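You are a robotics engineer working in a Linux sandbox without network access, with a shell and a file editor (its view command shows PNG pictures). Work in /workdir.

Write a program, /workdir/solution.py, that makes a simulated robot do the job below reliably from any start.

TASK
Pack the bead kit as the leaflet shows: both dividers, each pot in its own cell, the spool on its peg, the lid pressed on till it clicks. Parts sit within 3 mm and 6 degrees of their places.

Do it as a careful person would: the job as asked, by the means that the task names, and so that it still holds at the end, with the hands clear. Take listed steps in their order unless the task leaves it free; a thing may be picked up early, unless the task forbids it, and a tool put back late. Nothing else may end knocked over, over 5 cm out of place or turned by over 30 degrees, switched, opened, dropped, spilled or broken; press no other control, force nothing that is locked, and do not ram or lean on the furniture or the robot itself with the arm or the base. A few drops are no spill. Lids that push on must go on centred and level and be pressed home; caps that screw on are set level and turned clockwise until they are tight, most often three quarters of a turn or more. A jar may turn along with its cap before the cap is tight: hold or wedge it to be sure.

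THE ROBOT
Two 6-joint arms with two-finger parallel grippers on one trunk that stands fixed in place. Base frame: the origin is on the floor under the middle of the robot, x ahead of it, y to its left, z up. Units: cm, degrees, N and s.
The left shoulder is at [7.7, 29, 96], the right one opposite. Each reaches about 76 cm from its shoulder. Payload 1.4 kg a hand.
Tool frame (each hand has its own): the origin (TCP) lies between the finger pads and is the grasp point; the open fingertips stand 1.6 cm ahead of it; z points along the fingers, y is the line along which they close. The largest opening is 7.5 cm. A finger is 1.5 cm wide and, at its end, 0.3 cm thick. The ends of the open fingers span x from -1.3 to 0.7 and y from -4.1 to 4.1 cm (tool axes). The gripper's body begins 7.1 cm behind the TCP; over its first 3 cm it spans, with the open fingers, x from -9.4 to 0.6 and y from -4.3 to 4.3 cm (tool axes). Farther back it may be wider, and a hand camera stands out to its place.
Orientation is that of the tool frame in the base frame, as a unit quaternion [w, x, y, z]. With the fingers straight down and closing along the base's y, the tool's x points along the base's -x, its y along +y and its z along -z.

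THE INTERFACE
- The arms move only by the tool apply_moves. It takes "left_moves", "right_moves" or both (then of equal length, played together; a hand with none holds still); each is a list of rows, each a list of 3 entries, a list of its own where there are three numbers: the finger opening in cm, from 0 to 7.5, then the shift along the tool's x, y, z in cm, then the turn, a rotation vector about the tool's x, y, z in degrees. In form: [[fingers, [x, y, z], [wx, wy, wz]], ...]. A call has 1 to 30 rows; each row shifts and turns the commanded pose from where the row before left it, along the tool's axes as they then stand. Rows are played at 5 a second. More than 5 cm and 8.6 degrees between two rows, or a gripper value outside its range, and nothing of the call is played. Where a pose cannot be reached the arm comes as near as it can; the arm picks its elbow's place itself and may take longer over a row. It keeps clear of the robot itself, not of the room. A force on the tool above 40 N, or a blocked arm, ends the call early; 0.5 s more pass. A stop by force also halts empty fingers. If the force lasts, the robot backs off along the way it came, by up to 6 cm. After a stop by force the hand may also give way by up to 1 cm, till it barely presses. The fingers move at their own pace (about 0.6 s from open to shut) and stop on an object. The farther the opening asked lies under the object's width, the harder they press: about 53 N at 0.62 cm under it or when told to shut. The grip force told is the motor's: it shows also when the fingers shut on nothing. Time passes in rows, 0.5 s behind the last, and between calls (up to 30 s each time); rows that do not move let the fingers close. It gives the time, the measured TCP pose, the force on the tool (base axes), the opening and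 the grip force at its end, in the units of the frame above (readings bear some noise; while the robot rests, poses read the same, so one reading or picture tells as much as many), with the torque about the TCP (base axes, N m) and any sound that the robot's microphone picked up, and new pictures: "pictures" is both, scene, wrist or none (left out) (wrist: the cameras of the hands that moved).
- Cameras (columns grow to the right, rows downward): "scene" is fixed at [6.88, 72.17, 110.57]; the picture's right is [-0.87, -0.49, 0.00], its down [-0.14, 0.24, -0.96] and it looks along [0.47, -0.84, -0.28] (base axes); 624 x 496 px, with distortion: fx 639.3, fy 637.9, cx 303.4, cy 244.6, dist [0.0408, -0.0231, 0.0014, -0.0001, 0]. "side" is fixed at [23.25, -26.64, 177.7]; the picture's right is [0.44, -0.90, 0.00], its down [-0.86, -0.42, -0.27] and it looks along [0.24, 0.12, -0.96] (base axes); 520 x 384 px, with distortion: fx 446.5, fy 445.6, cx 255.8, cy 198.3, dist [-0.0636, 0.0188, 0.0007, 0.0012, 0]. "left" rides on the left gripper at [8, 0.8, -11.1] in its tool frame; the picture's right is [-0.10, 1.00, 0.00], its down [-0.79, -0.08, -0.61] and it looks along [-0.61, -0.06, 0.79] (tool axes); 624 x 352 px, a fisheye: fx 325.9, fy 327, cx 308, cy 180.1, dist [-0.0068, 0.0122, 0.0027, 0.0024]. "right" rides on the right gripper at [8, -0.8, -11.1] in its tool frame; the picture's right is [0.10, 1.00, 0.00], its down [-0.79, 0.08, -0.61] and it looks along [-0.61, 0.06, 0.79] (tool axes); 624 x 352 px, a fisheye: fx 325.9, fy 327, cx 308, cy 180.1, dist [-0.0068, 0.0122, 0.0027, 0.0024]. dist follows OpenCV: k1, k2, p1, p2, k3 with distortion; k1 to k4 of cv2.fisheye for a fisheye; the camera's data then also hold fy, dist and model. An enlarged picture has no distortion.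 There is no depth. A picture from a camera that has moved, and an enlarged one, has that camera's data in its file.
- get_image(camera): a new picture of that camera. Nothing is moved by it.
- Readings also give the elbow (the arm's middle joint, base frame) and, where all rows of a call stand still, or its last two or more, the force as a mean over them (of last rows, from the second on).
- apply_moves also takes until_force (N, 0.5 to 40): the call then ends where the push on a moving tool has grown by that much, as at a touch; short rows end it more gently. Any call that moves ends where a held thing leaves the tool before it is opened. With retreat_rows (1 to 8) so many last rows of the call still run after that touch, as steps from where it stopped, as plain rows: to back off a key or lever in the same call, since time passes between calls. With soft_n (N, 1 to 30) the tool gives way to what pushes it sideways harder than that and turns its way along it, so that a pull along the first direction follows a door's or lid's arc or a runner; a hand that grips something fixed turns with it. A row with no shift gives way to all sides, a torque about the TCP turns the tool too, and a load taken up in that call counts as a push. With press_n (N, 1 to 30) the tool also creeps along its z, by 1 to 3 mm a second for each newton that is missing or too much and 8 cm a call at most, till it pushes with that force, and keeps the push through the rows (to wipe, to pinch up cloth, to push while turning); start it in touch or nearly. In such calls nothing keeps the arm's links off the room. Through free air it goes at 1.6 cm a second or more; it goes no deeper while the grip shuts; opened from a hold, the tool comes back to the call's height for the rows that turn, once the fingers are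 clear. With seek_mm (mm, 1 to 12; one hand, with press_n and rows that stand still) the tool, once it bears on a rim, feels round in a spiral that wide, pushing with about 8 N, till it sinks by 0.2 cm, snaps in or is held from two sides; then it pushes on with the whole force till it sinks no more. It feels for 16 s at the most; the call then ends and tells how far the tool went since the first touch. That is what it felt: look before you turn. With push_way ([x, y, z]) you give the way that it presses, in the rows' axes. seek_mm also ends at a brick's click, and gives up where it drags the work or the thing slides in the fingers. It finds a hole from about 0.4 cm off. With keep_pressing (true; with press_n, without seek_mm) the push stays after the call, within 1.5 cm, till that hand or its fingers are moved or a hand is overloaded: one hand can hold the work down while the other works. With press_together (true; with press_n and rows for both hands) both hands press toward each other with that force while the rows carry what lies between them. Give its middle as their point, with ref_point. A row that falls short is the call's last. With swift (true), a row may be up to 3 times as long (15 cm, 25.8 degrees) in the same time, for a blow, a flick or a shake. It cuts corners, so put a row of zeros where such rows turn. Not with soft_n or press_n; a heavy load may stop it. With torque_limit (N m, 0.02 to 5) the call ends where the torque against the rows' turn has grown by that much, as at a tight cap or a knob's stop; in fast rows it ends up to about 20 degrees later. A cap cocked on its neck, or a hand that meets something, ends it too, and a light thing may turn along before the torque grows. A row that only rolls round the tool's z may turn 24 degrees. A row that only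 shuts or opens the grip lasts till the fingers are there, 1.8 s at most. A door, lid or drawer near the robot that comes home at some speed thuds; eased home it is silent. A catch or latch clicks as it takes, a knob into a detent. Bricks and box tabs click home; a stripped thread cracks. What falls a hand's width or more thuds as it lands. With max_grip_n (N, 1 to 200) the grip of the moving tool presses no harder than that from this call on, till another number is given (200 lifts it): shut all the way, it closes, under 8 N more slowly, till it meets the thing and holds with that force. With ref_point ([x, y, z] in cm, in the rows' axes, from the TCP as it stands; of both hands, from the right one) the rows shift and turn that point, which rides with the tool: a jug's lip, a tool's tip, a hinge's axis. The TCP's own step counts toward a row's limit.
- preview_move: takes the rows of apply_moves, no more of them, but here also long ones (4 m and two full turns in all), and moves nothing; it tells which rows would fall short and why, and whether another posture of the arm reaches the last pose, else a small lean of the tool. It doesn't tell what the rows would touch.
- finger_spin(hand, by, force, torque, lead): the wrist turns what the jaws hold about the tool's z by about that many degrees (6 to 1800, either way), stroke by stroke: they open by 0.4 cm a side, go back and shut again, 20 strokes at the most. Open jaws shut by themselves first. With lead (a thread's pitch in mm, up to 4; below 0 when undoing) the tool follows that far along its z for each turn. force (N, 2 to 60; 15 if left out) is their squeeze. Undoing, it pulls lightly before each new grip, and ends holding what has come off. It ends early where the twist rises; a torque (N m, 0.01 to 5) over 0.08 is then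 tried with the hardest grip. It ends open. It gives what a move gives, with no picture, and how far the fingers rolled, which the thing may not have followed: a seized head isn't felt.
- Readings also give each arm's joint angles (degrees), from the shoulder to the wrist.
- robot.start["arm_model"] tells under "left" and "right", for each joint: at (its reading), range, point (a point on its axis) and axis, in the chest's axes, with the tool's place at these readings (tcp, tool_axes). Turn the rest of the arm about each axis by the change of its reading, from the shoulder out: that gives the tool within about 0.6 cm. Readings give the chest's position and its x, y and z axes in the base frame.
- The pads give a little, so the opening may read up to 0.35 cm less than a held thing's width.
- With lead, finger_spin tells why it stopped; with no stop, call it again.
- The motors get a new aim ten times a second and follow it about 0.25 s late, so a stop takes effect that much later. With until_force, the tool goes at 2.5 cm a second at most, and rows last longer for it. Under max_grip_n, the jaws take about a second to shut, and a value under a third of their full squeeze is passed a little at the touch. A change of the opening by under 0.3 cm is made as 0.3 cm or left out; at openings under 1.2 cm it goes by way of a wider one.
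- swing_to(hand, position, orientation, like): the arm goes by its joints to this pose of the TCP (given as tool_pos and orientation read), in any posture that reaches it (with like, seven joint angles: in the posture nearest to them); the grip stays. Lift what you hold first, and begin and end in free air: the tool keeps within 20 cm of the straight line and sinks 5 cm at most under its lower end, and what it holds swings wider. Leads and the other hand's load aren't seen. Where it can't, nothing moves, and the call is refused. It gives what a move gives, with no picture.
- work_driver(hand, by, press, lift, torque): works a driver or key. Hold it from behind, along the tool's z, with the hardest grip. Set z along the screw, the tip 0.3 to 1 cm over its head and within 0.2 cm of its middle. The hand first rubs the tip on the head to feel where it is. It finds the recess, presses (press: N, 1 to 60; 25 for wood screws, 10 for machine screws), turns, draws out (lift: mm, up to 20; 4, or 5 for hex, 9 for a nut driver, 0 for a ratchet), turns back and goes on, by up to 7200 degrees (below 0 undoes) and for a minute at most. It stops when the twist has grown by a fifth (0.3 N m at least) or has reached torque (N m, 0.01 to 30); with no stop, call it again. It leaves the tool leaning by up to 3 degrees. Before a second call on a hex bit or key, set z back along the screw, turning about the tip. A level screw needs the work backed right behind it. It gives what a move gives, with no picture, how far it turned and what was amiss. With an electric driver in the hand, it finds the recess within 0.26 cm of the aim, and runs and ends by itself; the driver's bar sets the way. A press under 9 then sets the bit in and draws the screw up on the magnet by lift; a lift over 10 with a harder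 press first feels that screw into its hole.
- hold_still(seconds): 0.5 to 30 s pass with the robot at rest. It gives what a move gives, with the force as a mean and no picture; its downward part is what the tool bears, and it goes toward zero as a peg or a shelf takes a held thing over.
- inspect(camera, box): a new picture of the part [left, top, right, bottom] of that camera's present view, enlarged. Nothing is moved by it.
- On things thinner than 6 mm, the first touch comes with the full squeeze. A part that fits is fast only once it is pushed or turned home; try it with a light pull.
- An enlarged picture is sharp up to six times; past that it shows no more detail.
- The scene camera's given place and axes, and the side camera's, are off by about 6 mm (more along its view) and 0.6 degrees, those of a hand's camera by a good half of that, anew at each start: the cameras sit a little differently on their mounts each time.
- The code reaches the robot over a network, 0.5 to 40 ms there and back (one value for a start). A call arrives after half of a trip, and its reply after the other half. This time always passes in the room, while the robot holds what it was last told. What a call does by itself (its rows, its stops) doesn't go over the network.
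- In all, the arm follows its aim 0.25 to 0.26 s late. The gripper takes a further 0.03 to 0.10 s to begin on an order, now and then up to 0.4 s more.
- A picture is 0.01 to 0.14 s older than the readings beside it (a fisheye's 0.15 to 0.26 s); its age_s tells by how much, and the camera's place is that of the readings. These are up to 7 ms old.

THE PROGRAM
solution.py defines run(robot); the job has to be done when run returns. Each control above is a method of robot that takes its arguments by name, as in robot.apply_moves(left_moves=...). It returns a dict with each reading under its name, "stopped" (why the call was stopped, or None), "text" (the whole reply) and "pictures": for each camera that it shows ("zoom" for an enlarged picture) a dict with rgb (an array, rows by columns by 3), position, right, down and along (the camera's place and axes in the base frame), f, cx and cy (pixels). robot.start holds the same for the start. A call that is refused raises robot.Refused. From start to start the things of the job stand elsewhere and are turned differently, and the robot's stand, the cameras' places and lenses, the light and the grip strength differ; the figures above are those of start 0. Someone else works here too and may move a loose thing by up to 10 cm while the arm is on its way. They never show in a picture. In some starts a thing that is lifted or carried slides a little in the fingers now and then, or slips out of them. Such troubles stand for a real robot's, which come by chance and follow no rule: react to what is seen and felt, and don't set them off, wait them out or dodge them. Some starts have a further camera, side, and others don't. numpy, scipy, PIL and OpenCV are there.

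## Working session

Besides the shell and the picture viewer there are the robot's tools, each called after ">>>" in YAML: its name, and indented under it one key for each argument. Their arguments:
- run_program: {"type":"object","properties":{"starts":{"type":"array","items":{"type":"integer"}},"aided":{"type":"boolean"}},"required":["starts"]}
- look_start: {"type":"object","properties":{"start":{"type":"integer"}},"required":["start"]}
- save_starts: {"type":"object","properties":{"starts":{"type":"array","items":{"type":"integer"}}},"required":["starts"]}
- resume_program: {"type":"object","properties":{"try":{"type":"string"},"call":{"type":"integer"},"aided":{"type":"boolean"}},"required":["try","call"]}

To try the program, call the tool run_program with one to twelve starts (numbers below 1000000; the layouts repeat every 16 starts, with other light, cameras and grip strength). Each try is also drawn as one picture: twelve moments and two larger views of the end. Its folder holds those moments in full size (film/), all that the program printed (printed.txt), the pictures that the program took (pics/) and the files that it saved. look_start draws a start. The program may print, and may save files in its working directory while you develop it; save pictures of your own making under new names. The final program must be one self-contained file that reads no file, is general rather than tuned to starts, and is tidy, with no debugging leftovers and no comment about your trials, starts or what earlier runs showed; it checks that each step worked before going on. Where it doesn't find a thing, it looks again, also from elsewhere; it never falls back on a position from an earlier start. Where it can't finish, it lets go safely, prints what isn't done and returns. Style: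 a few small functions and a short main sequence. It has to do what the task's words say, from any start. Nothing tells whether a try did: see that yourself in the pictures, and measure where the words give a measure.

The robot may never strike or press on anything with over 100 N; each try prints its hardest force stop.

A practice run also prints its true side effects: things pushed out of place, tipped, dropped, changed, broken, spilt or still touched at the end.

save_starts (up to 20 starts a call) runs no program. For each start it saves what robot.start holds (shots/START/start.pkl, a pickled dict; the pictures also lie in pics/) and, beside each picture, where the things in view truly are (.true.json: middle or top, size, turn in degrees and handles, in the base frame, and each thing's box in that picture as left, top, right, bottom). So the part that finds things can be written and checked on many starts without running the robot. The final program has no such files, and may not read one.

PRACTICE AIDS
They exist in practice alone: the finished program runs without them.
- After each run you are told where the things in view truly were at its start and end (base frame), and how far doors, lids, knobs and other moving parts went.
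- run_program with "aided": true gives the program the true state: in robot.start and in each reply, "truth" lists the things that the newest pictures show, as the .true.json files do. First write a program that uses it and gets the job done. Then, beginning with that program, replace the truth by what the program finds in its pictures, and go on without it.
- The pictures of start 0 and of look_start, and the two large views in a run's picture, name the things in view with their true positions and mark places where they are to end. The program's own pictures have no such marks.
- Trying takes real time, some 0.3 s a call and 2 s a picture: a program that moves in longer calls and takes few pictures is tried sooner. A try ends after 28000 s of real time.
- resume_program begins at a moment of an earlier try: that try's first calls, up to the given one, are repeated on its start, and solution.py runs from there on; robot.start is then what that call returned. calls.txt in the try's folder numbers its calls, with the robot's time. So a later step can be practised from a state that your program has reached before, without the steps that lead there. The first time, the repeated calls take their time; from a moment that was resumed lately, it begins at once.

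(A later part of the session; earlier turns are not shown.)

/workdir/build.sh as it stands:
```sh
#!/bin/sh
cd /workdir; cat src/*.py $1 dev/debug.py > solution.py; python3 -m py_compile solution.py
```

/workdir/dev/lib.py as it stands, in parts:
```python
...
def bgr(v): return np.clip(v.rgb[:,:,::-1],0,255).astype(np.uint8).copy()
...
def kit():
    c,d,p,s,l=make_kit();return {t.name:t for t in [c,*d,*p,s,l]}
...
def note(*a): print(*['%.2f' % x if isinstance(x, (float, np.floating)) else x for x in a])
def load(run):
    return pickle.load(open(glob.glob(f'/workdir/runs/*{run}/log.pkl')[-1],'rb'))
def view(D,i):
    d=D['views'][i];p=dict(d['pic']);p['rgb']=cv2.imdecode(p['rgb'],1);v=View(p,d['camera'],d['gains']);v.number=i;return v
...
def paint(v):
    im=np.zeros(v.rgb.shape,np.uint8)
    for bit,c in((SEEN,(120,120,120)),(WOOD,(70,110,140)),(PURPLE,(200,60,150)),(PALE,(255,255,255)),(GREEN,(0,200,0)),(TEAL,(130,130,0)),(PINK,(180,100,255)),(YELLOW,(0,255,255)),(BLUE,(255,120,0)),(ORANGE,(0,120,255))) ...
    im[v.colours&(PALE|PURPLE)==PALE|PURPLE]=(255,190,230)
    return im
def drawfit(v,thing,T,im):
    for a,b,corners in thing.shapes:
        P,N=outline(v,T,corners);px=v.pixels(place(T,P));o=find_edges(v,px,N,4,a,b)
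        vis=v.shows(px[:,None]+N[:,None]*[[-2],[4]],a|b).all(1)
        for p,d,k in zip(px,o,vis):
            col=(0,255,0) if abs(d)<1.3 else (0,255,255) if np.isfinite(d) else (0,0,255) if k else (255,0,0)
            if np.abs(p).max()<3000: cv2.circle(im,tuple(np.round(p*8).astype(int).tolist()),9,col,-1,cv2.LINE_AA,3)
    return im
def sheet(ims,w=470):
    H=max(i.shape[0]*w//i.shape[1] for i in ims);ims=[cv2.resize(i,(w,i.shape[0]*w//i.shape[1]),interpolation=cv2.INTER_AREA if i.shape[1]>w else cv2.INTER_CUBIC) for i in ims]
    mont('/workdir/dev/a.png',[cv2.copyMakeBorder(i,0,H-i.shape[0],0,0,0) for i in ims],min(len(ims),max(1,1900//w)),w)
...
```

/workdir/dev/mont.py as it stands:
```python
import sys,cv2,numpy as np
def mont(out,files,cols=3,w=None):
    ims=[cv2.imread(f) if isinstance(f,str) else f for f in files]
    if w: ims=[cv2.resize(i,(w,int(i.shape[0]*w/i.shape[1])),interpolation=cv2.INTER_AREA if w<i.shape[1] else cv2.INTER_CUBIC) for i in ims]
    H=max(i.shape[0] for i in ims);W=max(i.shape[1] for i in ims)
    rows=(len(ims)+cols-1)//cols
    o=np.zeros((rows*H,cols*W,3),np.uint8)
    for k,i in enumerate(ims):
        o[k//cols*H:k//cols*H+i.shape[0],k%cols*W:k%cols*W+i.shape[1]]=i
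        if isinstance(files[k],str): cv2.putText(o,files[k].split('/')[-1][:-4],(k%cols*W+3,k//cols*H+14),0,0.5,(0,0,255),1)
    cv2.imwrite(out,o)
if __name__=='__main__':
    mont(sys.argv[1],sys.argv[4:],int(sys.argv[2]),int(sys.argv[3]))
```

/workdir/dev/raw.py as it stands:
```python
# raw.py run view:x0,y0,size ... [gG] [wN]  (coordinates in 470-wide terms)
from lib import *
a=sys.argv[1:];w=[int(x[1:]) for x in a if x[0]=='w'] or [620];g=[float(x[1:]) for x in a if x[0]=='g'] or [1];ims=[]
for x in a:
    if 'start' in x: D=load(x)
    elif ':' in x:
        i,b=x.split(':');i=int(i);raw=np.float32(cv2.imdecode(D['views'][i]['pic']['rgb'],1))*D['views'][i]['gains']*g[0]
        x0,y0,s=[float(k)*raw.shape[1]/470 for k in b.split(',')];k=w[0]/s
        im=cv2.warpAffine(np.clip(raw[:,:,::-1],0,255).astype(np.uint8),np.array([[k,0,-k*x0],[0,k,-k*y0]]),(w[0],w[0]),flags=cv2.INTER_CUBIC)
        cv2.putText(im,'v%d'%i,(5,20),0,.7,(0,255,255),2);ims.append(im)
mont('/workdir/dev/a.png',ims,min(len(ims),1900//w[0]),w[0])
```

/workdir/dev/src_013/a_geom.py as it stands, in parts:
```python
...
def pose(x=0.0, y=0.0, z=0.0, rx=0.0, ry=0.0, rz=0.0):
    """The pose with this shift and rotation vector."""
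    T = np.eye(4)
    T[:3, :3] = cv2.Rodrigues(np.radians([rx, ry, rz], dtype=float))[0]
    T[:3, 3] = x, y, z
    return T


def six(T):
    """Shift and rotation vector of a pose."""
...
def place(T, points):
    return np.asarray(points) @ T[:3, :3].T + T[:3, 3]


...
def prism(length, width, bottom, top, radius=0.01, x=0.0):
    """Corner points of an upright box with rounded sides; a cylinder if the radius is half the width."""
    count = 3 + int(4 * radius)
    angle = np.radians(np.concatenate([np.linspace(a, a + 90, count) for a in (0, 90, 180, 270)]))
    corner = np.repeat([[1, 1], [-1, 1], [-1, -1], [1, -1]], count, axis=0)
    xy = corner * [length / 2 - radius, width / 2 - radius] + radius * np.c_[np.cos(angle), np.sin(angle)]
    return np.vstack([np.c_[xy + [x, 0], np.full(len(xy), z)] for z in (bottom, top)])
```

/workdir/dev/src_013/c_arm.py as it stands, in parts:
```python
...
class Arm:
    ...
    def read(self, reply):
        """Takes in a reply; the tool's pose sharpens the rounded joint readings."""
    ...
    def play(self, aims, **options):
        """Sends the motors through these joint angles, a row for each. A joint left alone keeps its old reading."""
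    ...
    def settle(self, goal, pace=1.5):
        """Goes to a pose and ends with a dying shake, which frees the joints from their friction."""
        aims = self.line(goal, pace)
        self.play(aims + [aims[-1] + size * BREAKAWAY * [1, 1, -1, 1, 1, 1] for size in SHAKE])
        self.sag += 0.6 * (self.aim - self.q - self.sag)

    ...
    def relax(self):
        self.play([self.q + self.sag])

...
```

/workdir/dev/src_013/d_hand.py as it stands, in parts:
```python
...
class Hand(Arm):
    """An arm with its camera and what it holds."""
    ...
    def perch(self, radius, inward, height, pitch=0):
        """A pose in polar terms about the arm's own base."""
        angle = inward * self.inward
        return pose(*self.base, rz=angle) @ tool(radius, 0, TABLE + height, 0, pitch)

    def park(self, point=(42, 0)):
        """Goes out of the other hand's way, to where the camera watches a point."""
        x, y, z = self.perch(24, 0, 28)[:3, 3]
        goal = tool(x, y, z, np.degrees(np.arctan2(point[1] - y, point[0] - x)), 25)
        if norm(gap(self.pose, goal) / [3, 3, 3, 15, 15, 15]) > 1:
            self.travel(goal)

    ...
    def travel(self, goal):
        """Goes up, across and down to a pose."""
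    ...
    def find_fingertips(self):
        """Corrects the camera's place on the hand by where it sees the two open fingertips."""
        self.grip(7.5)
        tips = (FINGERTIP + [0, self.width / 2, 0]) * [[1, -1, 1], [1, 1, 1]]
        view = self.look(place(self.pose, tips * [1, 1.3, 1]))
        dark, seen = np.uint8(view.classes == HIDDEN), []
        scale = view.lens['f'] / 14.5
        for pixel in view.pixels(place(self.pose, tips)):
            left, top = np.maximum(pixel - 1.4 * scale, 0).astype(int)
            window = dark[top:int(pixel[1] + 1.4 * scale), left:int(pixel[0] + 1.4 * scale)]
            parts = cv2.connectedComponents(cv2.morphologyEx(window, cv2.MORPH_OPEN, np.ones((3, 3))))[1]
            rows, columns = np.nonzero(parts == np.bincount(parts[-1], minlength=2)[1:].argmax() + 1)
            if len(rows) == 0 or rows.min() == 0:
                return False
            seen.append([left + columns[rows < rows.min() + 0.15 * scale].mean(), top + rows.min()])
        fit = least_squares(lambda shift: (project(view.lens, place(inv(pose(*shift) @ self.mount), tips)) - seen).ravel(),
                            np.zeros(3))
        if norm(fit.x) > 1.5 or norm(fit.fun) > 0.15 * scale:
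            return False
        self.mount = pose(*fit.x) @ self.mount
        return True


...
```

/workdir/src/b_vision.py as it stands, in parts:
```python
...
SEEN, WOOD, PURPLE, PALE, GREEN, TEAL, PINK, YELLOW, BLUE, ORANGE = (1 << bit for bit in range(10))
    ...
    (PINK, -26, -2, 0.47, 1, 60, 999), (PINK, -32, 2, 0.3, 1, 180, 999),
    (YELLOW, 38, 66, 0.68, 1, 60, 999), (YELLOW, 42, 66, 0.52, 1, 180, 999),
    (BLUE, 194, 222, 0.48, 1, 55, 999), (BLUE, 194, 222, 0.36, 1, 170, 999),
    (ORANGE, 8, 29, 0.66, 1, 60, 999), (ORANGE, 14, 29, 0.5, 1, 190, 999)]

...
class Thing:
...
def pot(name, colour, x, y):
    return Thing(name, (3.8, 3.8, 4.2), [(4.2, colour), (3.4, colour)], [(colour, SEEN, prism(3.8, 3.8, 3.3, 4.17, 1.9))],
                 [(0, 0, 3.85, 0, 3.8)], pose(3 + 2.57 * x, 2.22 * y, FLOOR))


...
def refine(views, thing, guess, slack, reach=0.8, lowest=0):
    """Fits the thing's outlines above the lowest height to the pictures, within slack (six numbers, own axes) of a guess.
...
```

View /workdir/dev/a.png

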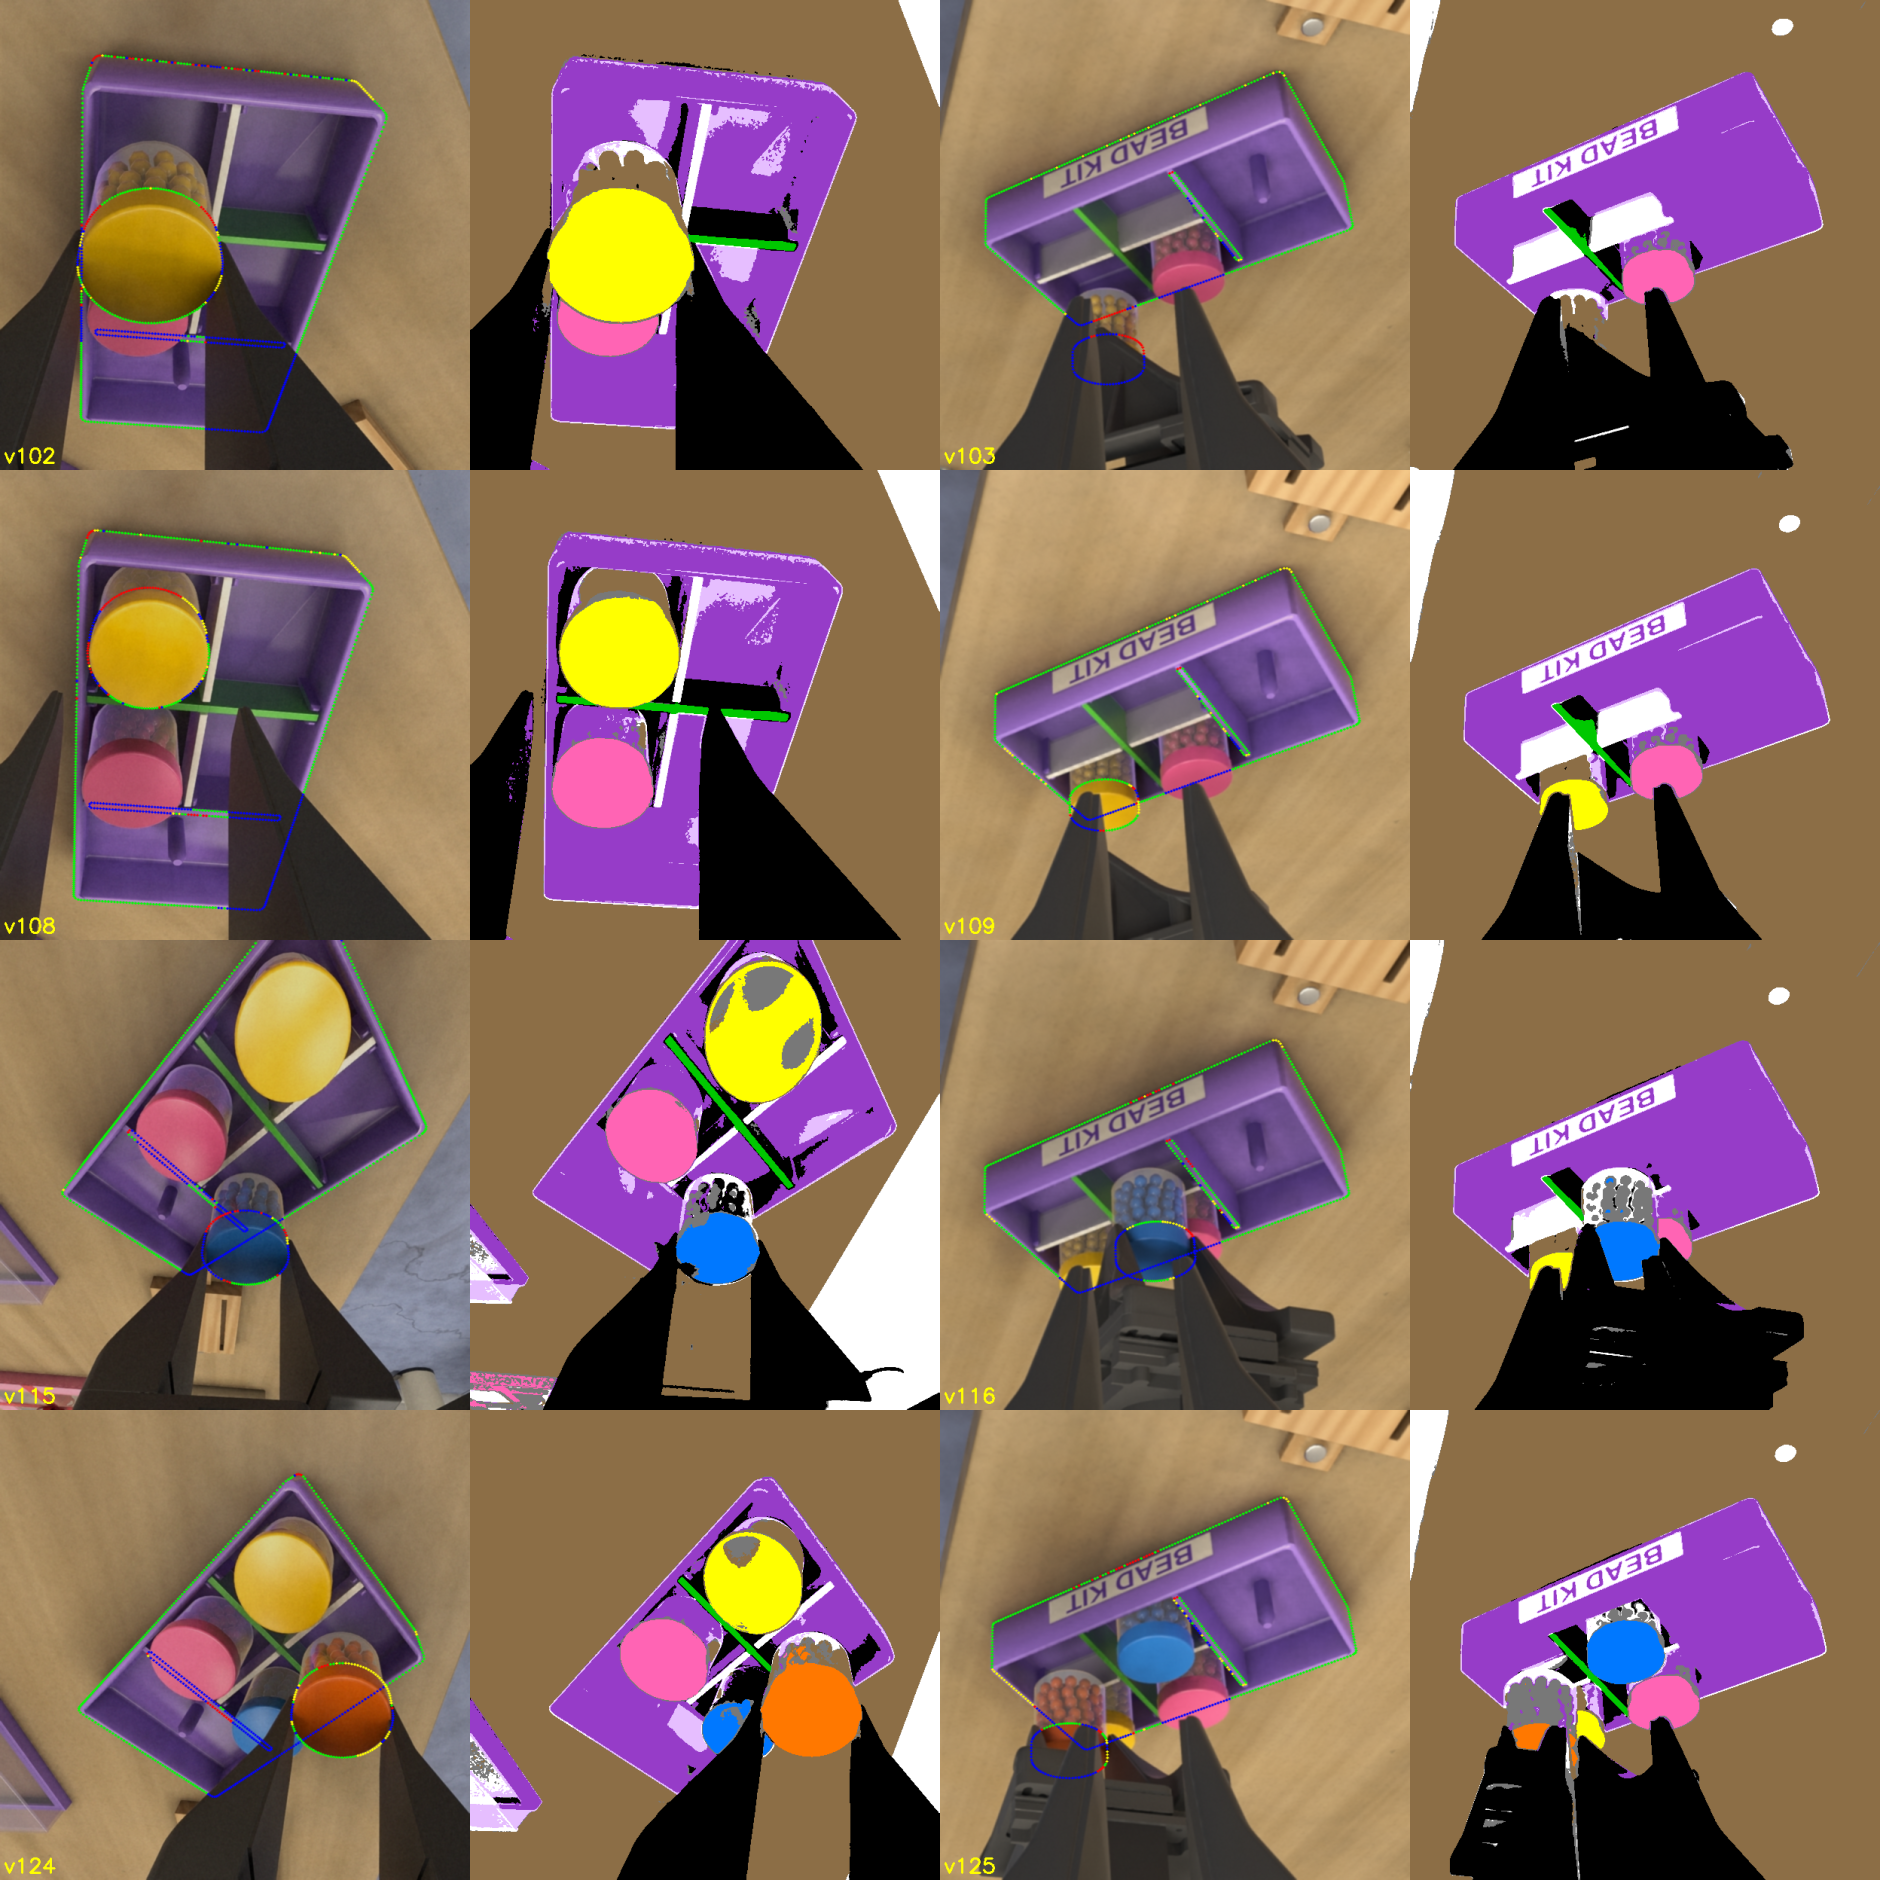

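```bash
cd /workdir/dev && python3 raw.py 013_start19 102:60,130,200 108:70,80,170 101:120,120,240 124:270,200,150 87:160,180,170 99:180,180,140 w620 g1.2
```

```text
(no output)
```

View /workdir/dev/a.png

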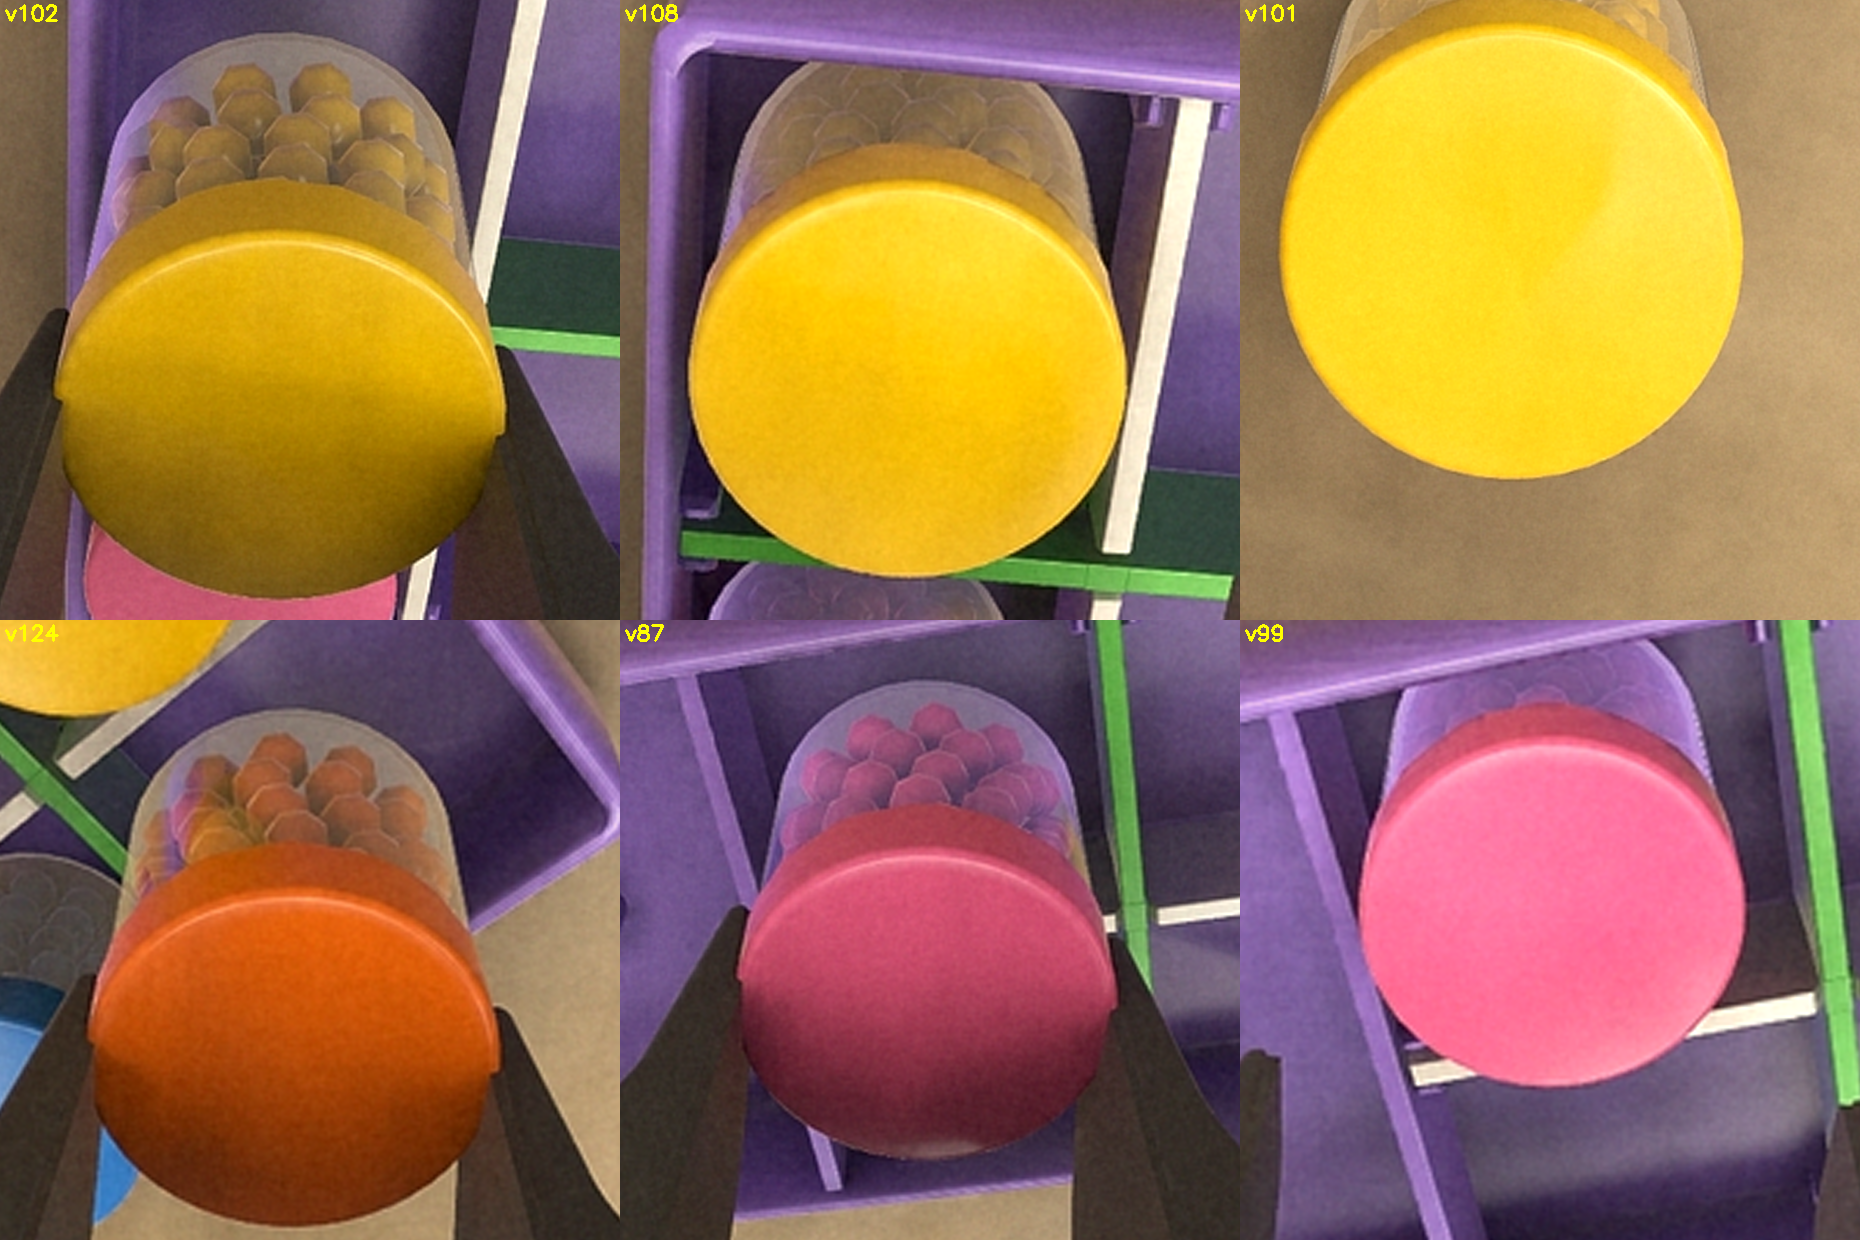

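```bash
cd /workdir && sed -i 's/(YELLOW, 38, 66, 0.68, 1, 60, 999)/(YELLOW, 31, 66, 0.63, 1, 60, 999)/; s/(ORANGE, 8, 29, 0.66, 1, 60, 999)/(ORANGE, 5, 29, 0.62, 1, 60, 999)/' src/b_vision.py && cd dev && for W in 30 10; do python3 w3.py 013_start19 013_start20 013_start23 q W$W | grep "True" | sed 's/| old.*minsup//' | cut -c1-200; echo; done
```

```text
19 ('long ', True) 8 mean [ 0.04  0.02 -0.06] sd [ 0.05  0.03  0.03]  [ 0.91  0.92  0.81]
19 ('short', True) 15 mean [-0.03 -0.03 -0.01] sd [ 0.05  0.04  0.03]  [ 0.80  0.96  0.78]
19 ('pink ', True) 6 mean [ 0.04  0.06 -0.04] sd [ 0.04  0.05  0.03]  [ 0.64  0.72  0.91]
19 ('yello', True) 3 mean [-0.12 -0.00 -0.25] sd [ 0.02  0.03  0.03]  [ 0.71  0.79  0.93]
19 ('blue ', True) 4 mean [-0.06  0.10 -0.02] sd [ 0.10  0.01  0.03]  [ 0.53  0.96  0.86]
19 ('orang', True) 3 mean [ 0.01  0.01 -0.00] sd [ 0.08  0.03  0.08]  [ 0.53  0.93  0.83]
19 ('spool', True) 9 mean [-0.03 -0.05 -0.03] sd [ 0.02  0.04  0.02]  [ 0.67  0.86  0.83]
20 ('long ', True) 15 mean [ 0.03  0.00 -0.01] sd [ 0.04  0.04  0.05]  [ 0.91  0.93  0.69]
20 ('short', True) 17 mean [-0.02  0.01  0.02] sd [ 0.05  0.05  0.04]  [ 0.76  0.96  0.75]
20 ('pink ', True) 5 mean [ 0.07  0.01 -0.00] sd [ 0.05  0.03  0.02]  [ 0.62  0.89  0.94]
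20 ('yello', True) 3 mean [-0.01 -0.04  0.01] sd [ 0.03  0.05  0.02]  [ 0.90  0.91  0.78]
20 ('blue ', True) 4 mean [ 0.01 -0.08 -0.02] sd [ 0.01  0.03  0.02]  [ 0.51  0.85  0.75]
20 ('orang', True) 2 mean [ 0.05 -0.07 -0.01] sd [ 0.01  0.03  0.03]  [ 0.70  0.78  0.88]
23 ('long ', True) 15 mean [ 0.01  0.02 -0.03] sd [ 0.04  0.05  0.03]  [ 0.89  0.85  0.82]
23 ('short', True) 19 mean [-0.00  0.01  0.01] sd [ 0.04  0.04  0.03]  [ 0.77  0.93  0.54]
23 ('pink ', True) 4 mean [-0.05 -0.01 -0.11] sd [ 0.04  0.05  0.05]  [ 0.81  0.86  0.72]
23 ('yello', True) 3 mean [-0.16 -0.02 -0.26] sd [ 0.02  0.05  0.01]  [ 0.66  0.77  0.85]
23 ('blue ', True) 9 mean [-0.00  0.06 -0.03] sd [ 0.04  0.05  0.05]  [ 0.45  0.63  0.87]
23 ('orang', True) 6 mean [ 0.06  0.09  0.01] sd [ 0.03  0.03  0.02]  [ 0.57  0.95  0.77]
23 ('spool', True) 9 mean [-0.07  0.03 -0.04] sd [ 0.03  0.03  0.03]  [ 0.66  0.93  0.54]

19 ('long ', True) 8 mean [ 0.05  0.02 -0.07] sd [ 0.05  0.03  0.03]  [ 0.91  0.91  0.84]
19 ('short', True) 15 mean [-0.04 -0.04 -0.01] sd [ 0.05  0.04  0.03]  [ 0.80  0.96  0.76]
19 ('pink ', True) 6 mean [ 0.07  0.07 -0.04] sd [ 0.04  0.04  0.03]  [ 0.62  0.70  0.82]
19 ('yello', True) 3 mean [-0.11  0.00 -0.26] sd [ 0.02  0.04  0.03]  [ 0.71  0.79  0.72]
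19 ('blue ', True) 4 mean [-0.05  0.11 -0.01] sd [ 0.09  0.02  0.03]  [ 0.62  0.83  0.66]
19 ('orang', True) 3 mean [-0.02  0.00 -0.02] sd [ 0.13  0.09  0.19]  [ 0.51  0.93  0.74]
19 ('spool', True) 9 mean [-0.07 -0.05 -0.03] sd [ 0.03  0.03  0.02]  [ 0.56  0.87  0.80]
20 ('long ', True) 15 mean [ 0.03 -0.00 -0.00] sd [ 0.03  0.04  0.05]  [ 0.91  0.89  0.69]
20 ('short', True) 17 mean [-0.02  0.04  0.03] sd [ 0.05  0.05  0.06]  [ 0.69  0.95  0.57]
20 ('pink ', True) 5 mean [ 0.04 -0.01 -0.03] sd [ 0.04  0.03  0.02]  [ 0.56  0.88  0.74]
20 ('yello', True) 3 mean [-0.02 -0.03  0.03] sd [ 0.03  0.05  0.02]  [ 0.92  0.92  0.80]
20 ('blue ', True) 4 mean [-0.01 -0.06 -0.02] sd [ 0.01  0.03  0.03]  [ 0.55  0.84  0.73]
20 ('orang', True) 2 mean [ 0.02  0.03  0.02] sd [ 0.00  0.07  0.01]  [ 0.56  0.79  0.83]
23 ('long ', True) 15 mean [-0.00  0.01 -0.02] sd [ 0.04  0.05  0.03]  [ 0.84  0.85  0.80]
23 ('short', True) 19 mean [ 0.00  0.07  0.05] sd [ 0.04  0.04  0.03]  [ 0.72  0.91  0.57]
23 ('pink ', True) 4 mean [-0.06  0.07 -0.19] sd [ 0.03  0.05  0.04]  [ 0.74  0.85  0.61]
23 ('yello', True) 3 mean [-0.15 -0.01 -0.25] sd [ 0.02  0.05  0.01]  [ 0.64  0.77  0.79]
23 ('blue ', True) 9 mean [ 0.02  0.10 -0.01] sd [ 0.03  0.07  0.04]  [ 0.45  0.63  0.68]
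23 ('orang', True) 6 mean [ 0.05  0.12  0.04] sd [ 0.03  0.03  0.02]  [ 0.57  0.95  0.73]
23 ('spool', True) 9 mean [-0.09  0.04 -0.05] sd [ 0.03  0.03  0.03]  [ 0.60  0.94  0.51]
```

```bash
cd /workdir/dev && cat > w4.py <<'E'
# cap model: own view only against the truth
from lib import *
K=kit();case=K['case'];data=[]
for run in ('013_start19','013_start20','013_start23'):
    D=load(run);F=D['fits']
    for n,f in enumerate(F):
        if len(f['views'])<2 or f['view']!=f['views'][0] or 'pot' not in f['name']: continue
        held=f['args'][0][1]==0.2;v=view(D,f['views'][0]);C=refine([v],case,F[n-2]['guess'],(1,1,0.15,0.3,0.3,4),1.2)[0]
        tr=D['views'][f['views'][1]]['truth'];tc=pose(*tr['case']['centre'][:2],74,rz=tr['case']['yaw']);t=tr[f['name']]
        if t['tilt']>2: continue
        data.append((f['name'],held,v,C@pose(*place(inv(tc),t['centre'])-[0,0,2.1])))
print(len(data))
for r,lo,ch in((1.9,3.3,0),(1.9,3.3,0.1),(1.88,3.3,0.1),(1.86,3.3,0.1),(1.88,3.4,0.1),(1.88,3.25,0.1)):
    R={}
    for name,held,v,T in data:
        t=K[name];t.shapes=[(*t.shapes[0][:2],np.vstack([prism(2*r,2*r,lo,4.2-ch,r),prism(2*r-2*ch,2*r-2*ch,4.2,4.2,r-ch)]))]
        S,s=refine([v],t,T,(0.5,0.5,0.3,0.3,0.3,0.01),0.7);e=inv(v.camera)[:3,:3]@(S[:3,3]-T[:3,3]);R.setdefault(held,[]).append(np.r_[e,S[2,3]-T[2,3],s])
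    print(r,lo,ch,*[(h,np.mean(x,0),np.std(x,0)[:4]) for h,x in R.items()])
E
python3 w4.py | sed 's/array//g'
```

```text
39
1.9 3.3 0 (True, ([-0.00, -0.08,  0.16, -0.18,  0.82]), ([ 0.07,  0.04,  0.15,  0.11])) (False, ([ 0.01, -0.10,  0.33, -0.31,  0.91]), ([ 0.04,  0.04,  0.06,  0.04]))
1.9 3.3 0.1 (True, ([ 0.00, -0.03, -0.06,  0.01,  0.80]), ([ 0.06,  0.04,  0.15,  0.09])) (False, ([ 0.01, -0.02,  0.13, -0.12,  0.90]), ([ 0.04,  0.04,  0.07,  0.05]))
1.88 3.3 0.1 (True, ([ 0.00, -0.02, -0.18,  0.10,  0.81]), ([ 0.06,  0.04,  0.14,  0.08])) (False, ([ 0.01,  0.01, -0.03,  0.03,  0.91]), ([ 0.04,  0.04,  0.06,  0.03]))
1.86 3.3 0.1 (True, ([ 0.01, -0.02, -0.29,  0.18,  0.81]), ([ 0.06,  0.05,  0.16,  0.11])) (False, ([ 0.02,  0.05, -0.20,  0.18,  0.91]), ([ 0.04,  0.04,  0.05,  0.02]))
1.88 3.4 0.1 (True, ([ 0.01, -0.04, -0.35,  0.20,  0.78]), ([ 0.06,  0.05,  0.21,  0.12])) (False, ([ 0.02,  0.02, -0.12,  0.10,  0.89]), ([ 0.04,  0.04,  0.16,  0.10]))
1.88 3.25 0.1 (True, ([ 0.00, -0.02, -0.09,  0.05,  0.82]), ([ 0.06,  0.04,  0.12,  0.08])) (False, ([ 0.01,  0.01,  0.03, -0.02,  0.91]), ([ 0.04,  0.04,  0.05,  0.03]))
```

```bash
cd /workdir && python3 - <<'E'
s=open('src/b_vision.py').read()
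s=s.replace('''    return Thing(name, (3.8, 3.8, 4.2), [(4.2, colour), (3.4, colour)], [(colour, SEEN, prism(3.8, 3.8, 3.3, 4.17, 1.9))],
''','''    cap = np.vstack([prism(3.78, 3.78, 3.28, 4.1, 1.89), prism(3.58, 3.58, 4.2, 4.2, 1.79)])
    return Thing(name, (3.8, 3.8, 4.2), [(4.2, colour), (3.4, colour)], [(colour, SEEN, cap)],
''')
open('src/b_vision.py','w').write(s)
E
cd dev && cat > w5.py <<'E'
from lib import *
K=kit();case=K['case'];lid=K['lid'];D=load('013_start19');ims=[]
C=[f for f in D['fits'] if f['name']=='case'][-2]['T']
lid.shapes+=[(PURPLE|PALE,WOOD,prism(17.2,10,0,3.0,0.05)),(SEEN,SEEN,prism(17.2,10,0.85,0.85,0.05))]
for i in (163,165,167,169):
    v=view(D,i);S,s=refine([v],case,C,(1.5,1.5,1,0.5,0.5,1),1.2)
    tr=D['views'][i]['truth'];tc=pose(*tr['case']['centre'][:2],74,rz=tr['case']['yaw']);t=tr['lid']
    G=S@inv(tc)@pose(*np.subtract(t['centre'],[0,0,2.7]),rz=t['yaw'])
    T,s2=refine([v],lid,G,(0.3,0.3,0.1,2,2,2),0.4);print(i,s,s2,six(inv(S)@G),six(inv(G)@T),t['tilt'])
    im=drawfit(v,lid,T,drawfit(v,case,S,bgr(v)));ims+=[im]
    if i in(163,169): ims+=[paint(v)]
sheet(ims,630)
E
python3 w5.py
```

```text
163 0.9019607843137255 0.6547619047619048 [   0.44    0.70   10.50    0.00    0.00  179.00] [ 0.14  0.07 -0.02 -0.53 -0.51  0.31] 1
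165 0.7272727272727273 0.5173299101412067 [ -0.35   0.22   6.10   0.00   0.00 180.00] [ 0.17 -0.04 -0.08  0.48 -2.52 -0.44] 3
167 0.7172995780590717 0.48651960784313725 [  0.14   0.14   4.00   0.00  -0.00 180.00] [ 0.01 -0.16 -0.07  0.51 -0.24 -0.25] 1
169 0.6473029045643154 0.3669064748201439 [  -0.21    0.07    3.40    0.00   -0.00 -180.00] [ 0.06  0.12 -0.13  6.02  2.09 -1.21] 5
```

View /workdir/dev/a.png

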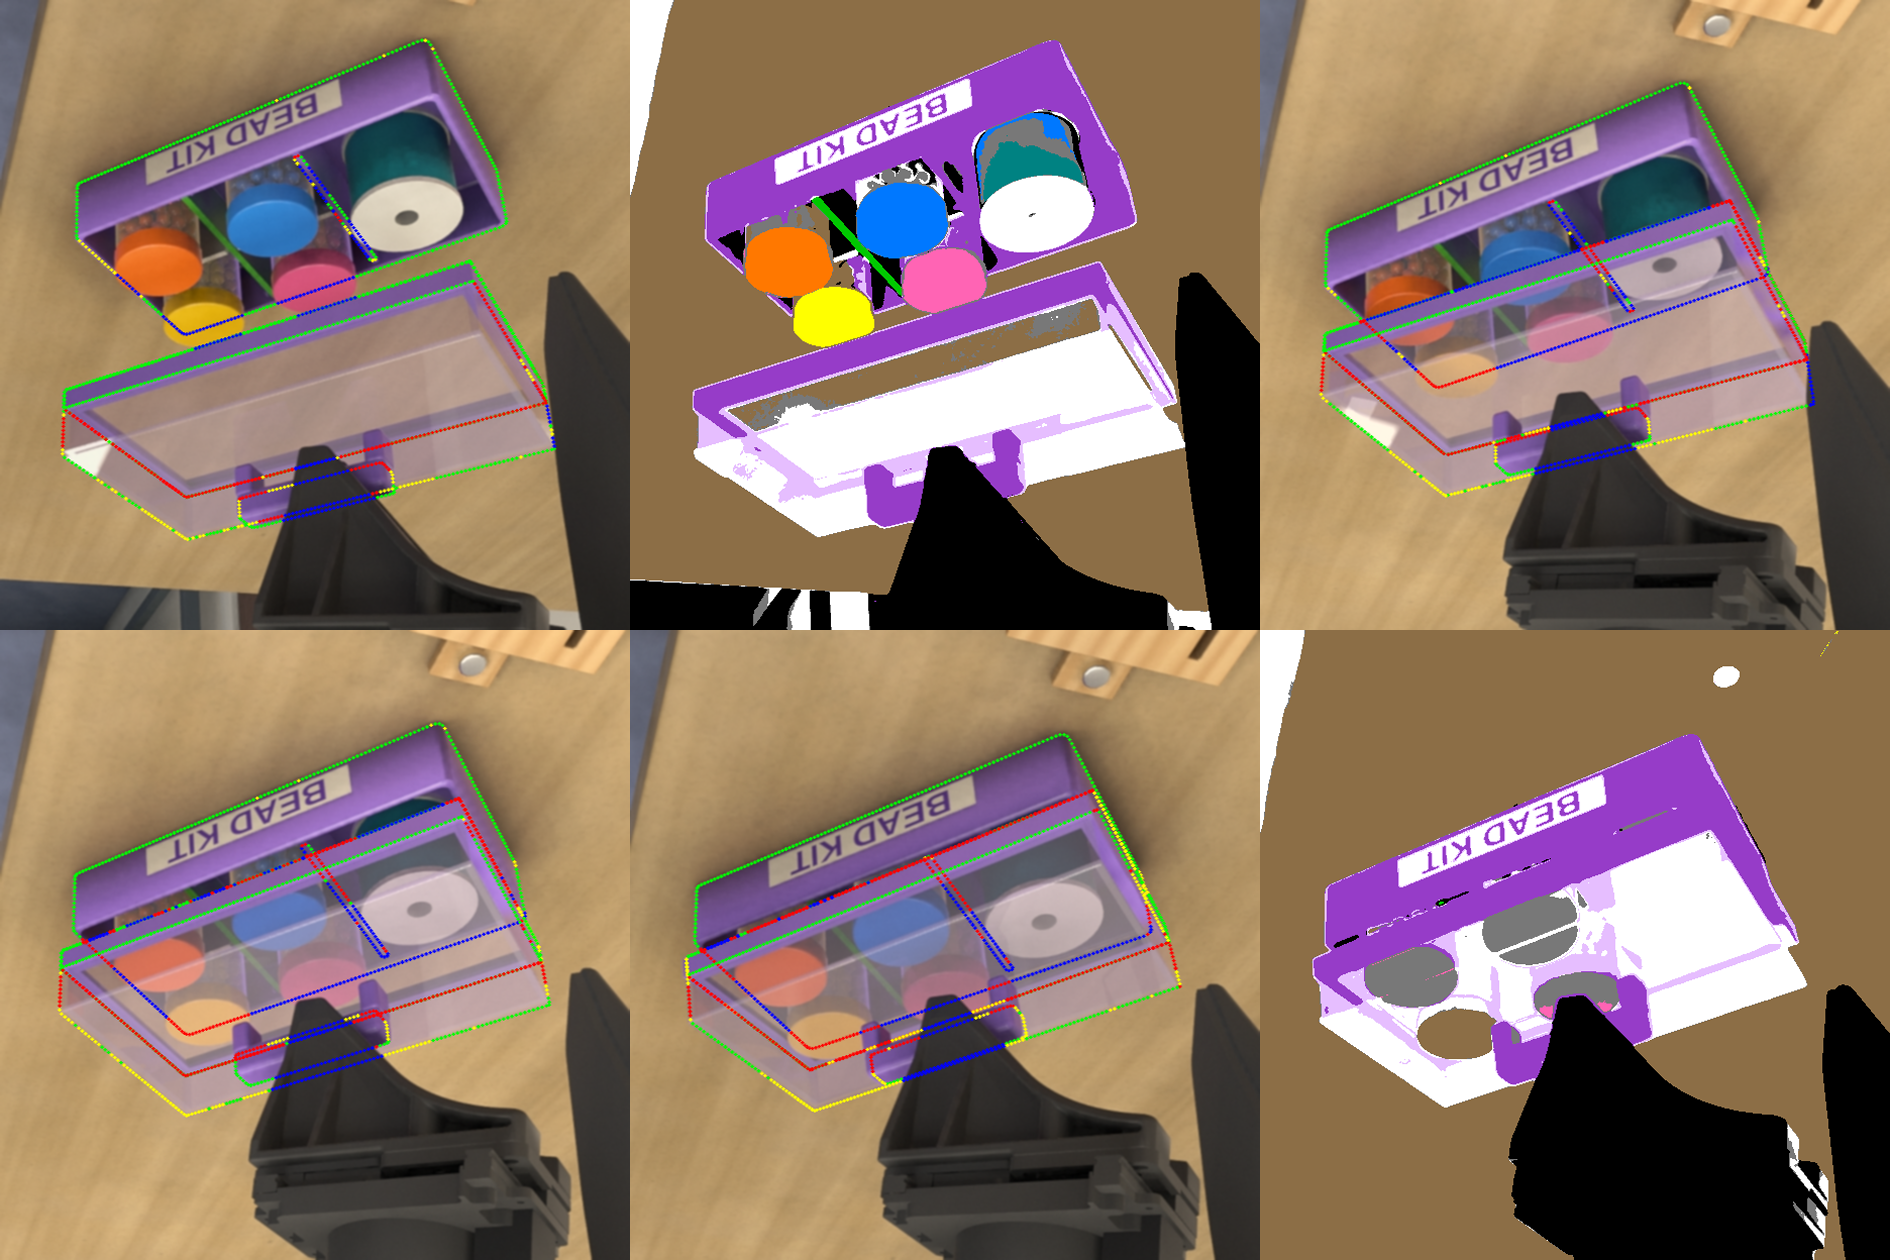

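```bash
cd /workdir && cat > dev/x3.py <<'E'


def run(robot):
    for side in ('left', 'right'):
        hand = Hand(robot, side)
        goal = hand.perch(44, 15, 14, 5)
        hand.travel(goal)
        hand.settle(goal); hand.settle(goal); hand.settle(goal)
        note('sag', side, hand.sag)
        for j, amps in ((1, (1.0, 1.4, 1.8, 2.2, 2.6, 3.0)), (2, (1.2, 1.8, 2.4)), (0, (0.8, 1.3, 1.8)), (3, (1, 2, 3))):
            for sign in (1, -1):
                res = []
                for amp in amps:
                    for rep in range(2):
                        q = hand.q.copy(); rest = hand.aim.copy(); rest[j] = q[j] + hand.sag[j]; tap = np.zeros(6); tap[j] = sign * amp
                        hand.play([rest + tap, rest, rest])
                        res.append('%.1f:%.2f' % (amp, sign * (hand.q[j] - q[j])) + ('*' if abs(np.delete(hand.q - q, j)).max() > 0 else ''))
                note('tap', side, j, sign, *res)
            hand.settle(goal)
        for sign in (1, -1):
            res = []; q = hand.q.copy(); aim = hand.aim.copy()
            for k in range(14):
                aim[1] = q[1] + hand.sag[1] + sign * (0.4 + 0.2 * k)
                hand.play([aim.copy()] * 2)
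                res.append('%.1f:%.2f' % (0.4 + 0.2 * k, sign * (hand.q[1] - q[1])))
            note('ramp', side, sign, *res)
            hand.relax()
        hand.park()
E
sed -i 's/view.classes == HIDDEN/view.colours == 0/' src/d_hand.py && ./build.sh dev/x3.py && echo ok
```

```text
ok
```

>>> run_program:
  starts: [19,20,23]

```text
start 19: the program ran to its end; ended at 256 s after 198 calls; force stops 0; side effects: none; picture: runs/014_start19/film.png
truly, at the start (base frame, cm): purple bead case middle [47.2, 1.9, 75.5], turned -122.0 degrees; long divider middle [41.7, 23.5, 75.8], turned -90.0 degrees; short divider middle [46.7, 23.5, 75.8], turned -90.0 degrees; pink bead pot middle [45.1, -18.5, 76.1], turned 68.0 degrees; yellow bead pot middle [42.0, -25.3, 76.1], turned 5.0 degrees; blue bead pot middle [53.7, -23.6, 76.1], turned 95.0 degrees; orange bead pot middle [44.3, -39.0, 76.1], turned -68.0 degrees; elastic cord spool middle [35.7, -34.4, 76.0], turned -3.0 degrees; clear case lid middle [63.0, 11.2, 76.7], turned 96.0 degrees
truly, at the end (base frame, cm): purple bead case middle [47.2, 1.9, 75.5], turned -122.0 degrees; long divider middle [41.7, 23.5, 75.8], turned -90.0 degrees; short divider middle [46.7, 23.5, 75.8], turned -90.0 degrees; pink bead pot middle [53.4, -14.1, 76.1], turned 68.0 degrees; yellow bead pot middle [42.0, -25.3, 76.1], turned 5.0 degrees; blue bead pot middle [53.7, -23.6, 76.1], turned 95.0 degrees; orange bead pot middle [44.3, -39.0, 76.1], turned -68.0 degrees; elastic cord spool middle [35.7, -34.4, 76.0], turned -3.0 degrees; clear case lid middle [63.0, 11.2, 76.7], turned 96.0 degrees; gift box middle [45.2, 55.5, 76.0], turned -90.0 degrees

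start 20: the program ran to its end; ended at 255 s after 198 calls; force stops 0; side effects: none; picture: runs/014_start20/film.png
truly, at the start (base frame, cm): purple bead case middle [37.9, 5.5, 75.5], turned 140.0 degrees; long divider middle [36.7, 33.5, 75.8], turned -90.0 degrees; short divider middle [41.7, 33.5, 75.8], turned -90.0 degrees; pink bead pot middle [49.0, -24.5, 76.1], turned 25.0 degrees; yellow bead pot middle [56.0, 14.2, 76.1], turned -85.0 degrees; blue bead pot middle [52.1, 6.8, 76.1], turned -29.0 degrees; orange bead pot middle [56.8, -12.6, 76.1], turned 47.0 degrees; elastic cord spool middle [53.4, -4.8, 76.0], turned 8.0 degrees; clear case lid middle [52.2, 32.5, 76.7], turned 91.0 degrees
truly, at the end (base frame, cm): purple bead case middle [37.9, 5.5, 75.5], turned 140.0 degrees; long divider middle [36.7, 33.5, 75.8], turned -90.0 degrees; short divider middle [41.7, 33.5, 75.8], turned -90.0 degrees; pink bead pot middle [49.0, -24.5, 76.1], turned 25.0 degrees; yellow bead pot middle [56.0, 14.2, 76.1], turned -85.0 degrees; blue bead pot middle [52.1, 6.8, 76.1], turned -29.0 degrees; orange bead pot middle [56.8, -12.6, 76.1], turned 47.0 degrees; elastic cord spool middle [53.4, -4.8, 76.0], turned 8.0 degrees; clear case lid middle [52.2, 32.5, 76.7], turned 91.0 degrees

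start 23: the program ran to its end; ended at 252 s after 198 calls; force stops 0; side effects: none; picture: runs/014_start23/film.png
truly, at the start (base frame, cm): purple bead case middle [56.8, 2.7, 75.5], turned -110.0 degrees; long divider middle [36.7, 23.5, 75.8], turned -90.0 degrees; short divider middle [41.7, 23.5, 75.8], turned -90.0 degrees; pink bead pot middle [32.7, 12.6, 76.1], turned 117.0 degrees; yellow bead pot middle [35.3, -10.3, 76.1], turned 58.0 degrees; blue bead pot middle [41.4, -29.2, 76.1], turned 112.0 degrees; orange bead pot middle [44.9, -14.1, 76.1], turned -65.0 degrees; elastic cord spool middle [40.6, -39.9, 76.0], turned 59.0 degrees; clear case lid middle [59.4, 23.4, 76.7], turned 84.0 degrees; gift box middle [40.2, 55.5, 76.0], turned -90.0 degrees
truly, at the end (base frame, cm): purple bead case middle [56.8, 2.7, 75.5], turned -110.0 degrees; long divider middle [36.7, 23.5, 75.8], turned -90.0 degrees; short divider middle [41.7, 23.5, 75.8], turned -90.0 degrees; pink bead pot middle [32.7, 12.6, 76.1], turned 117.0 degrees; yellow bead pot middle [35.3, -10.3, 76.1], turned 58.0 degrees; blue bead pot middle [41.4, -29.2, 76.1], turned 112.0 degrees; orange bead pot middle [44.9, -14.1, 76.1], turned -65.0 degrees; elastic cord spool middle [40.6, -39.9, 76.0], turned 59.0 degrees; clear case lid middle [59.4, 23.4, 76.7], turned 84.0 degrees; gift box middle [40.2, 55.5, 76.0], turned -90.0 degrees
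```

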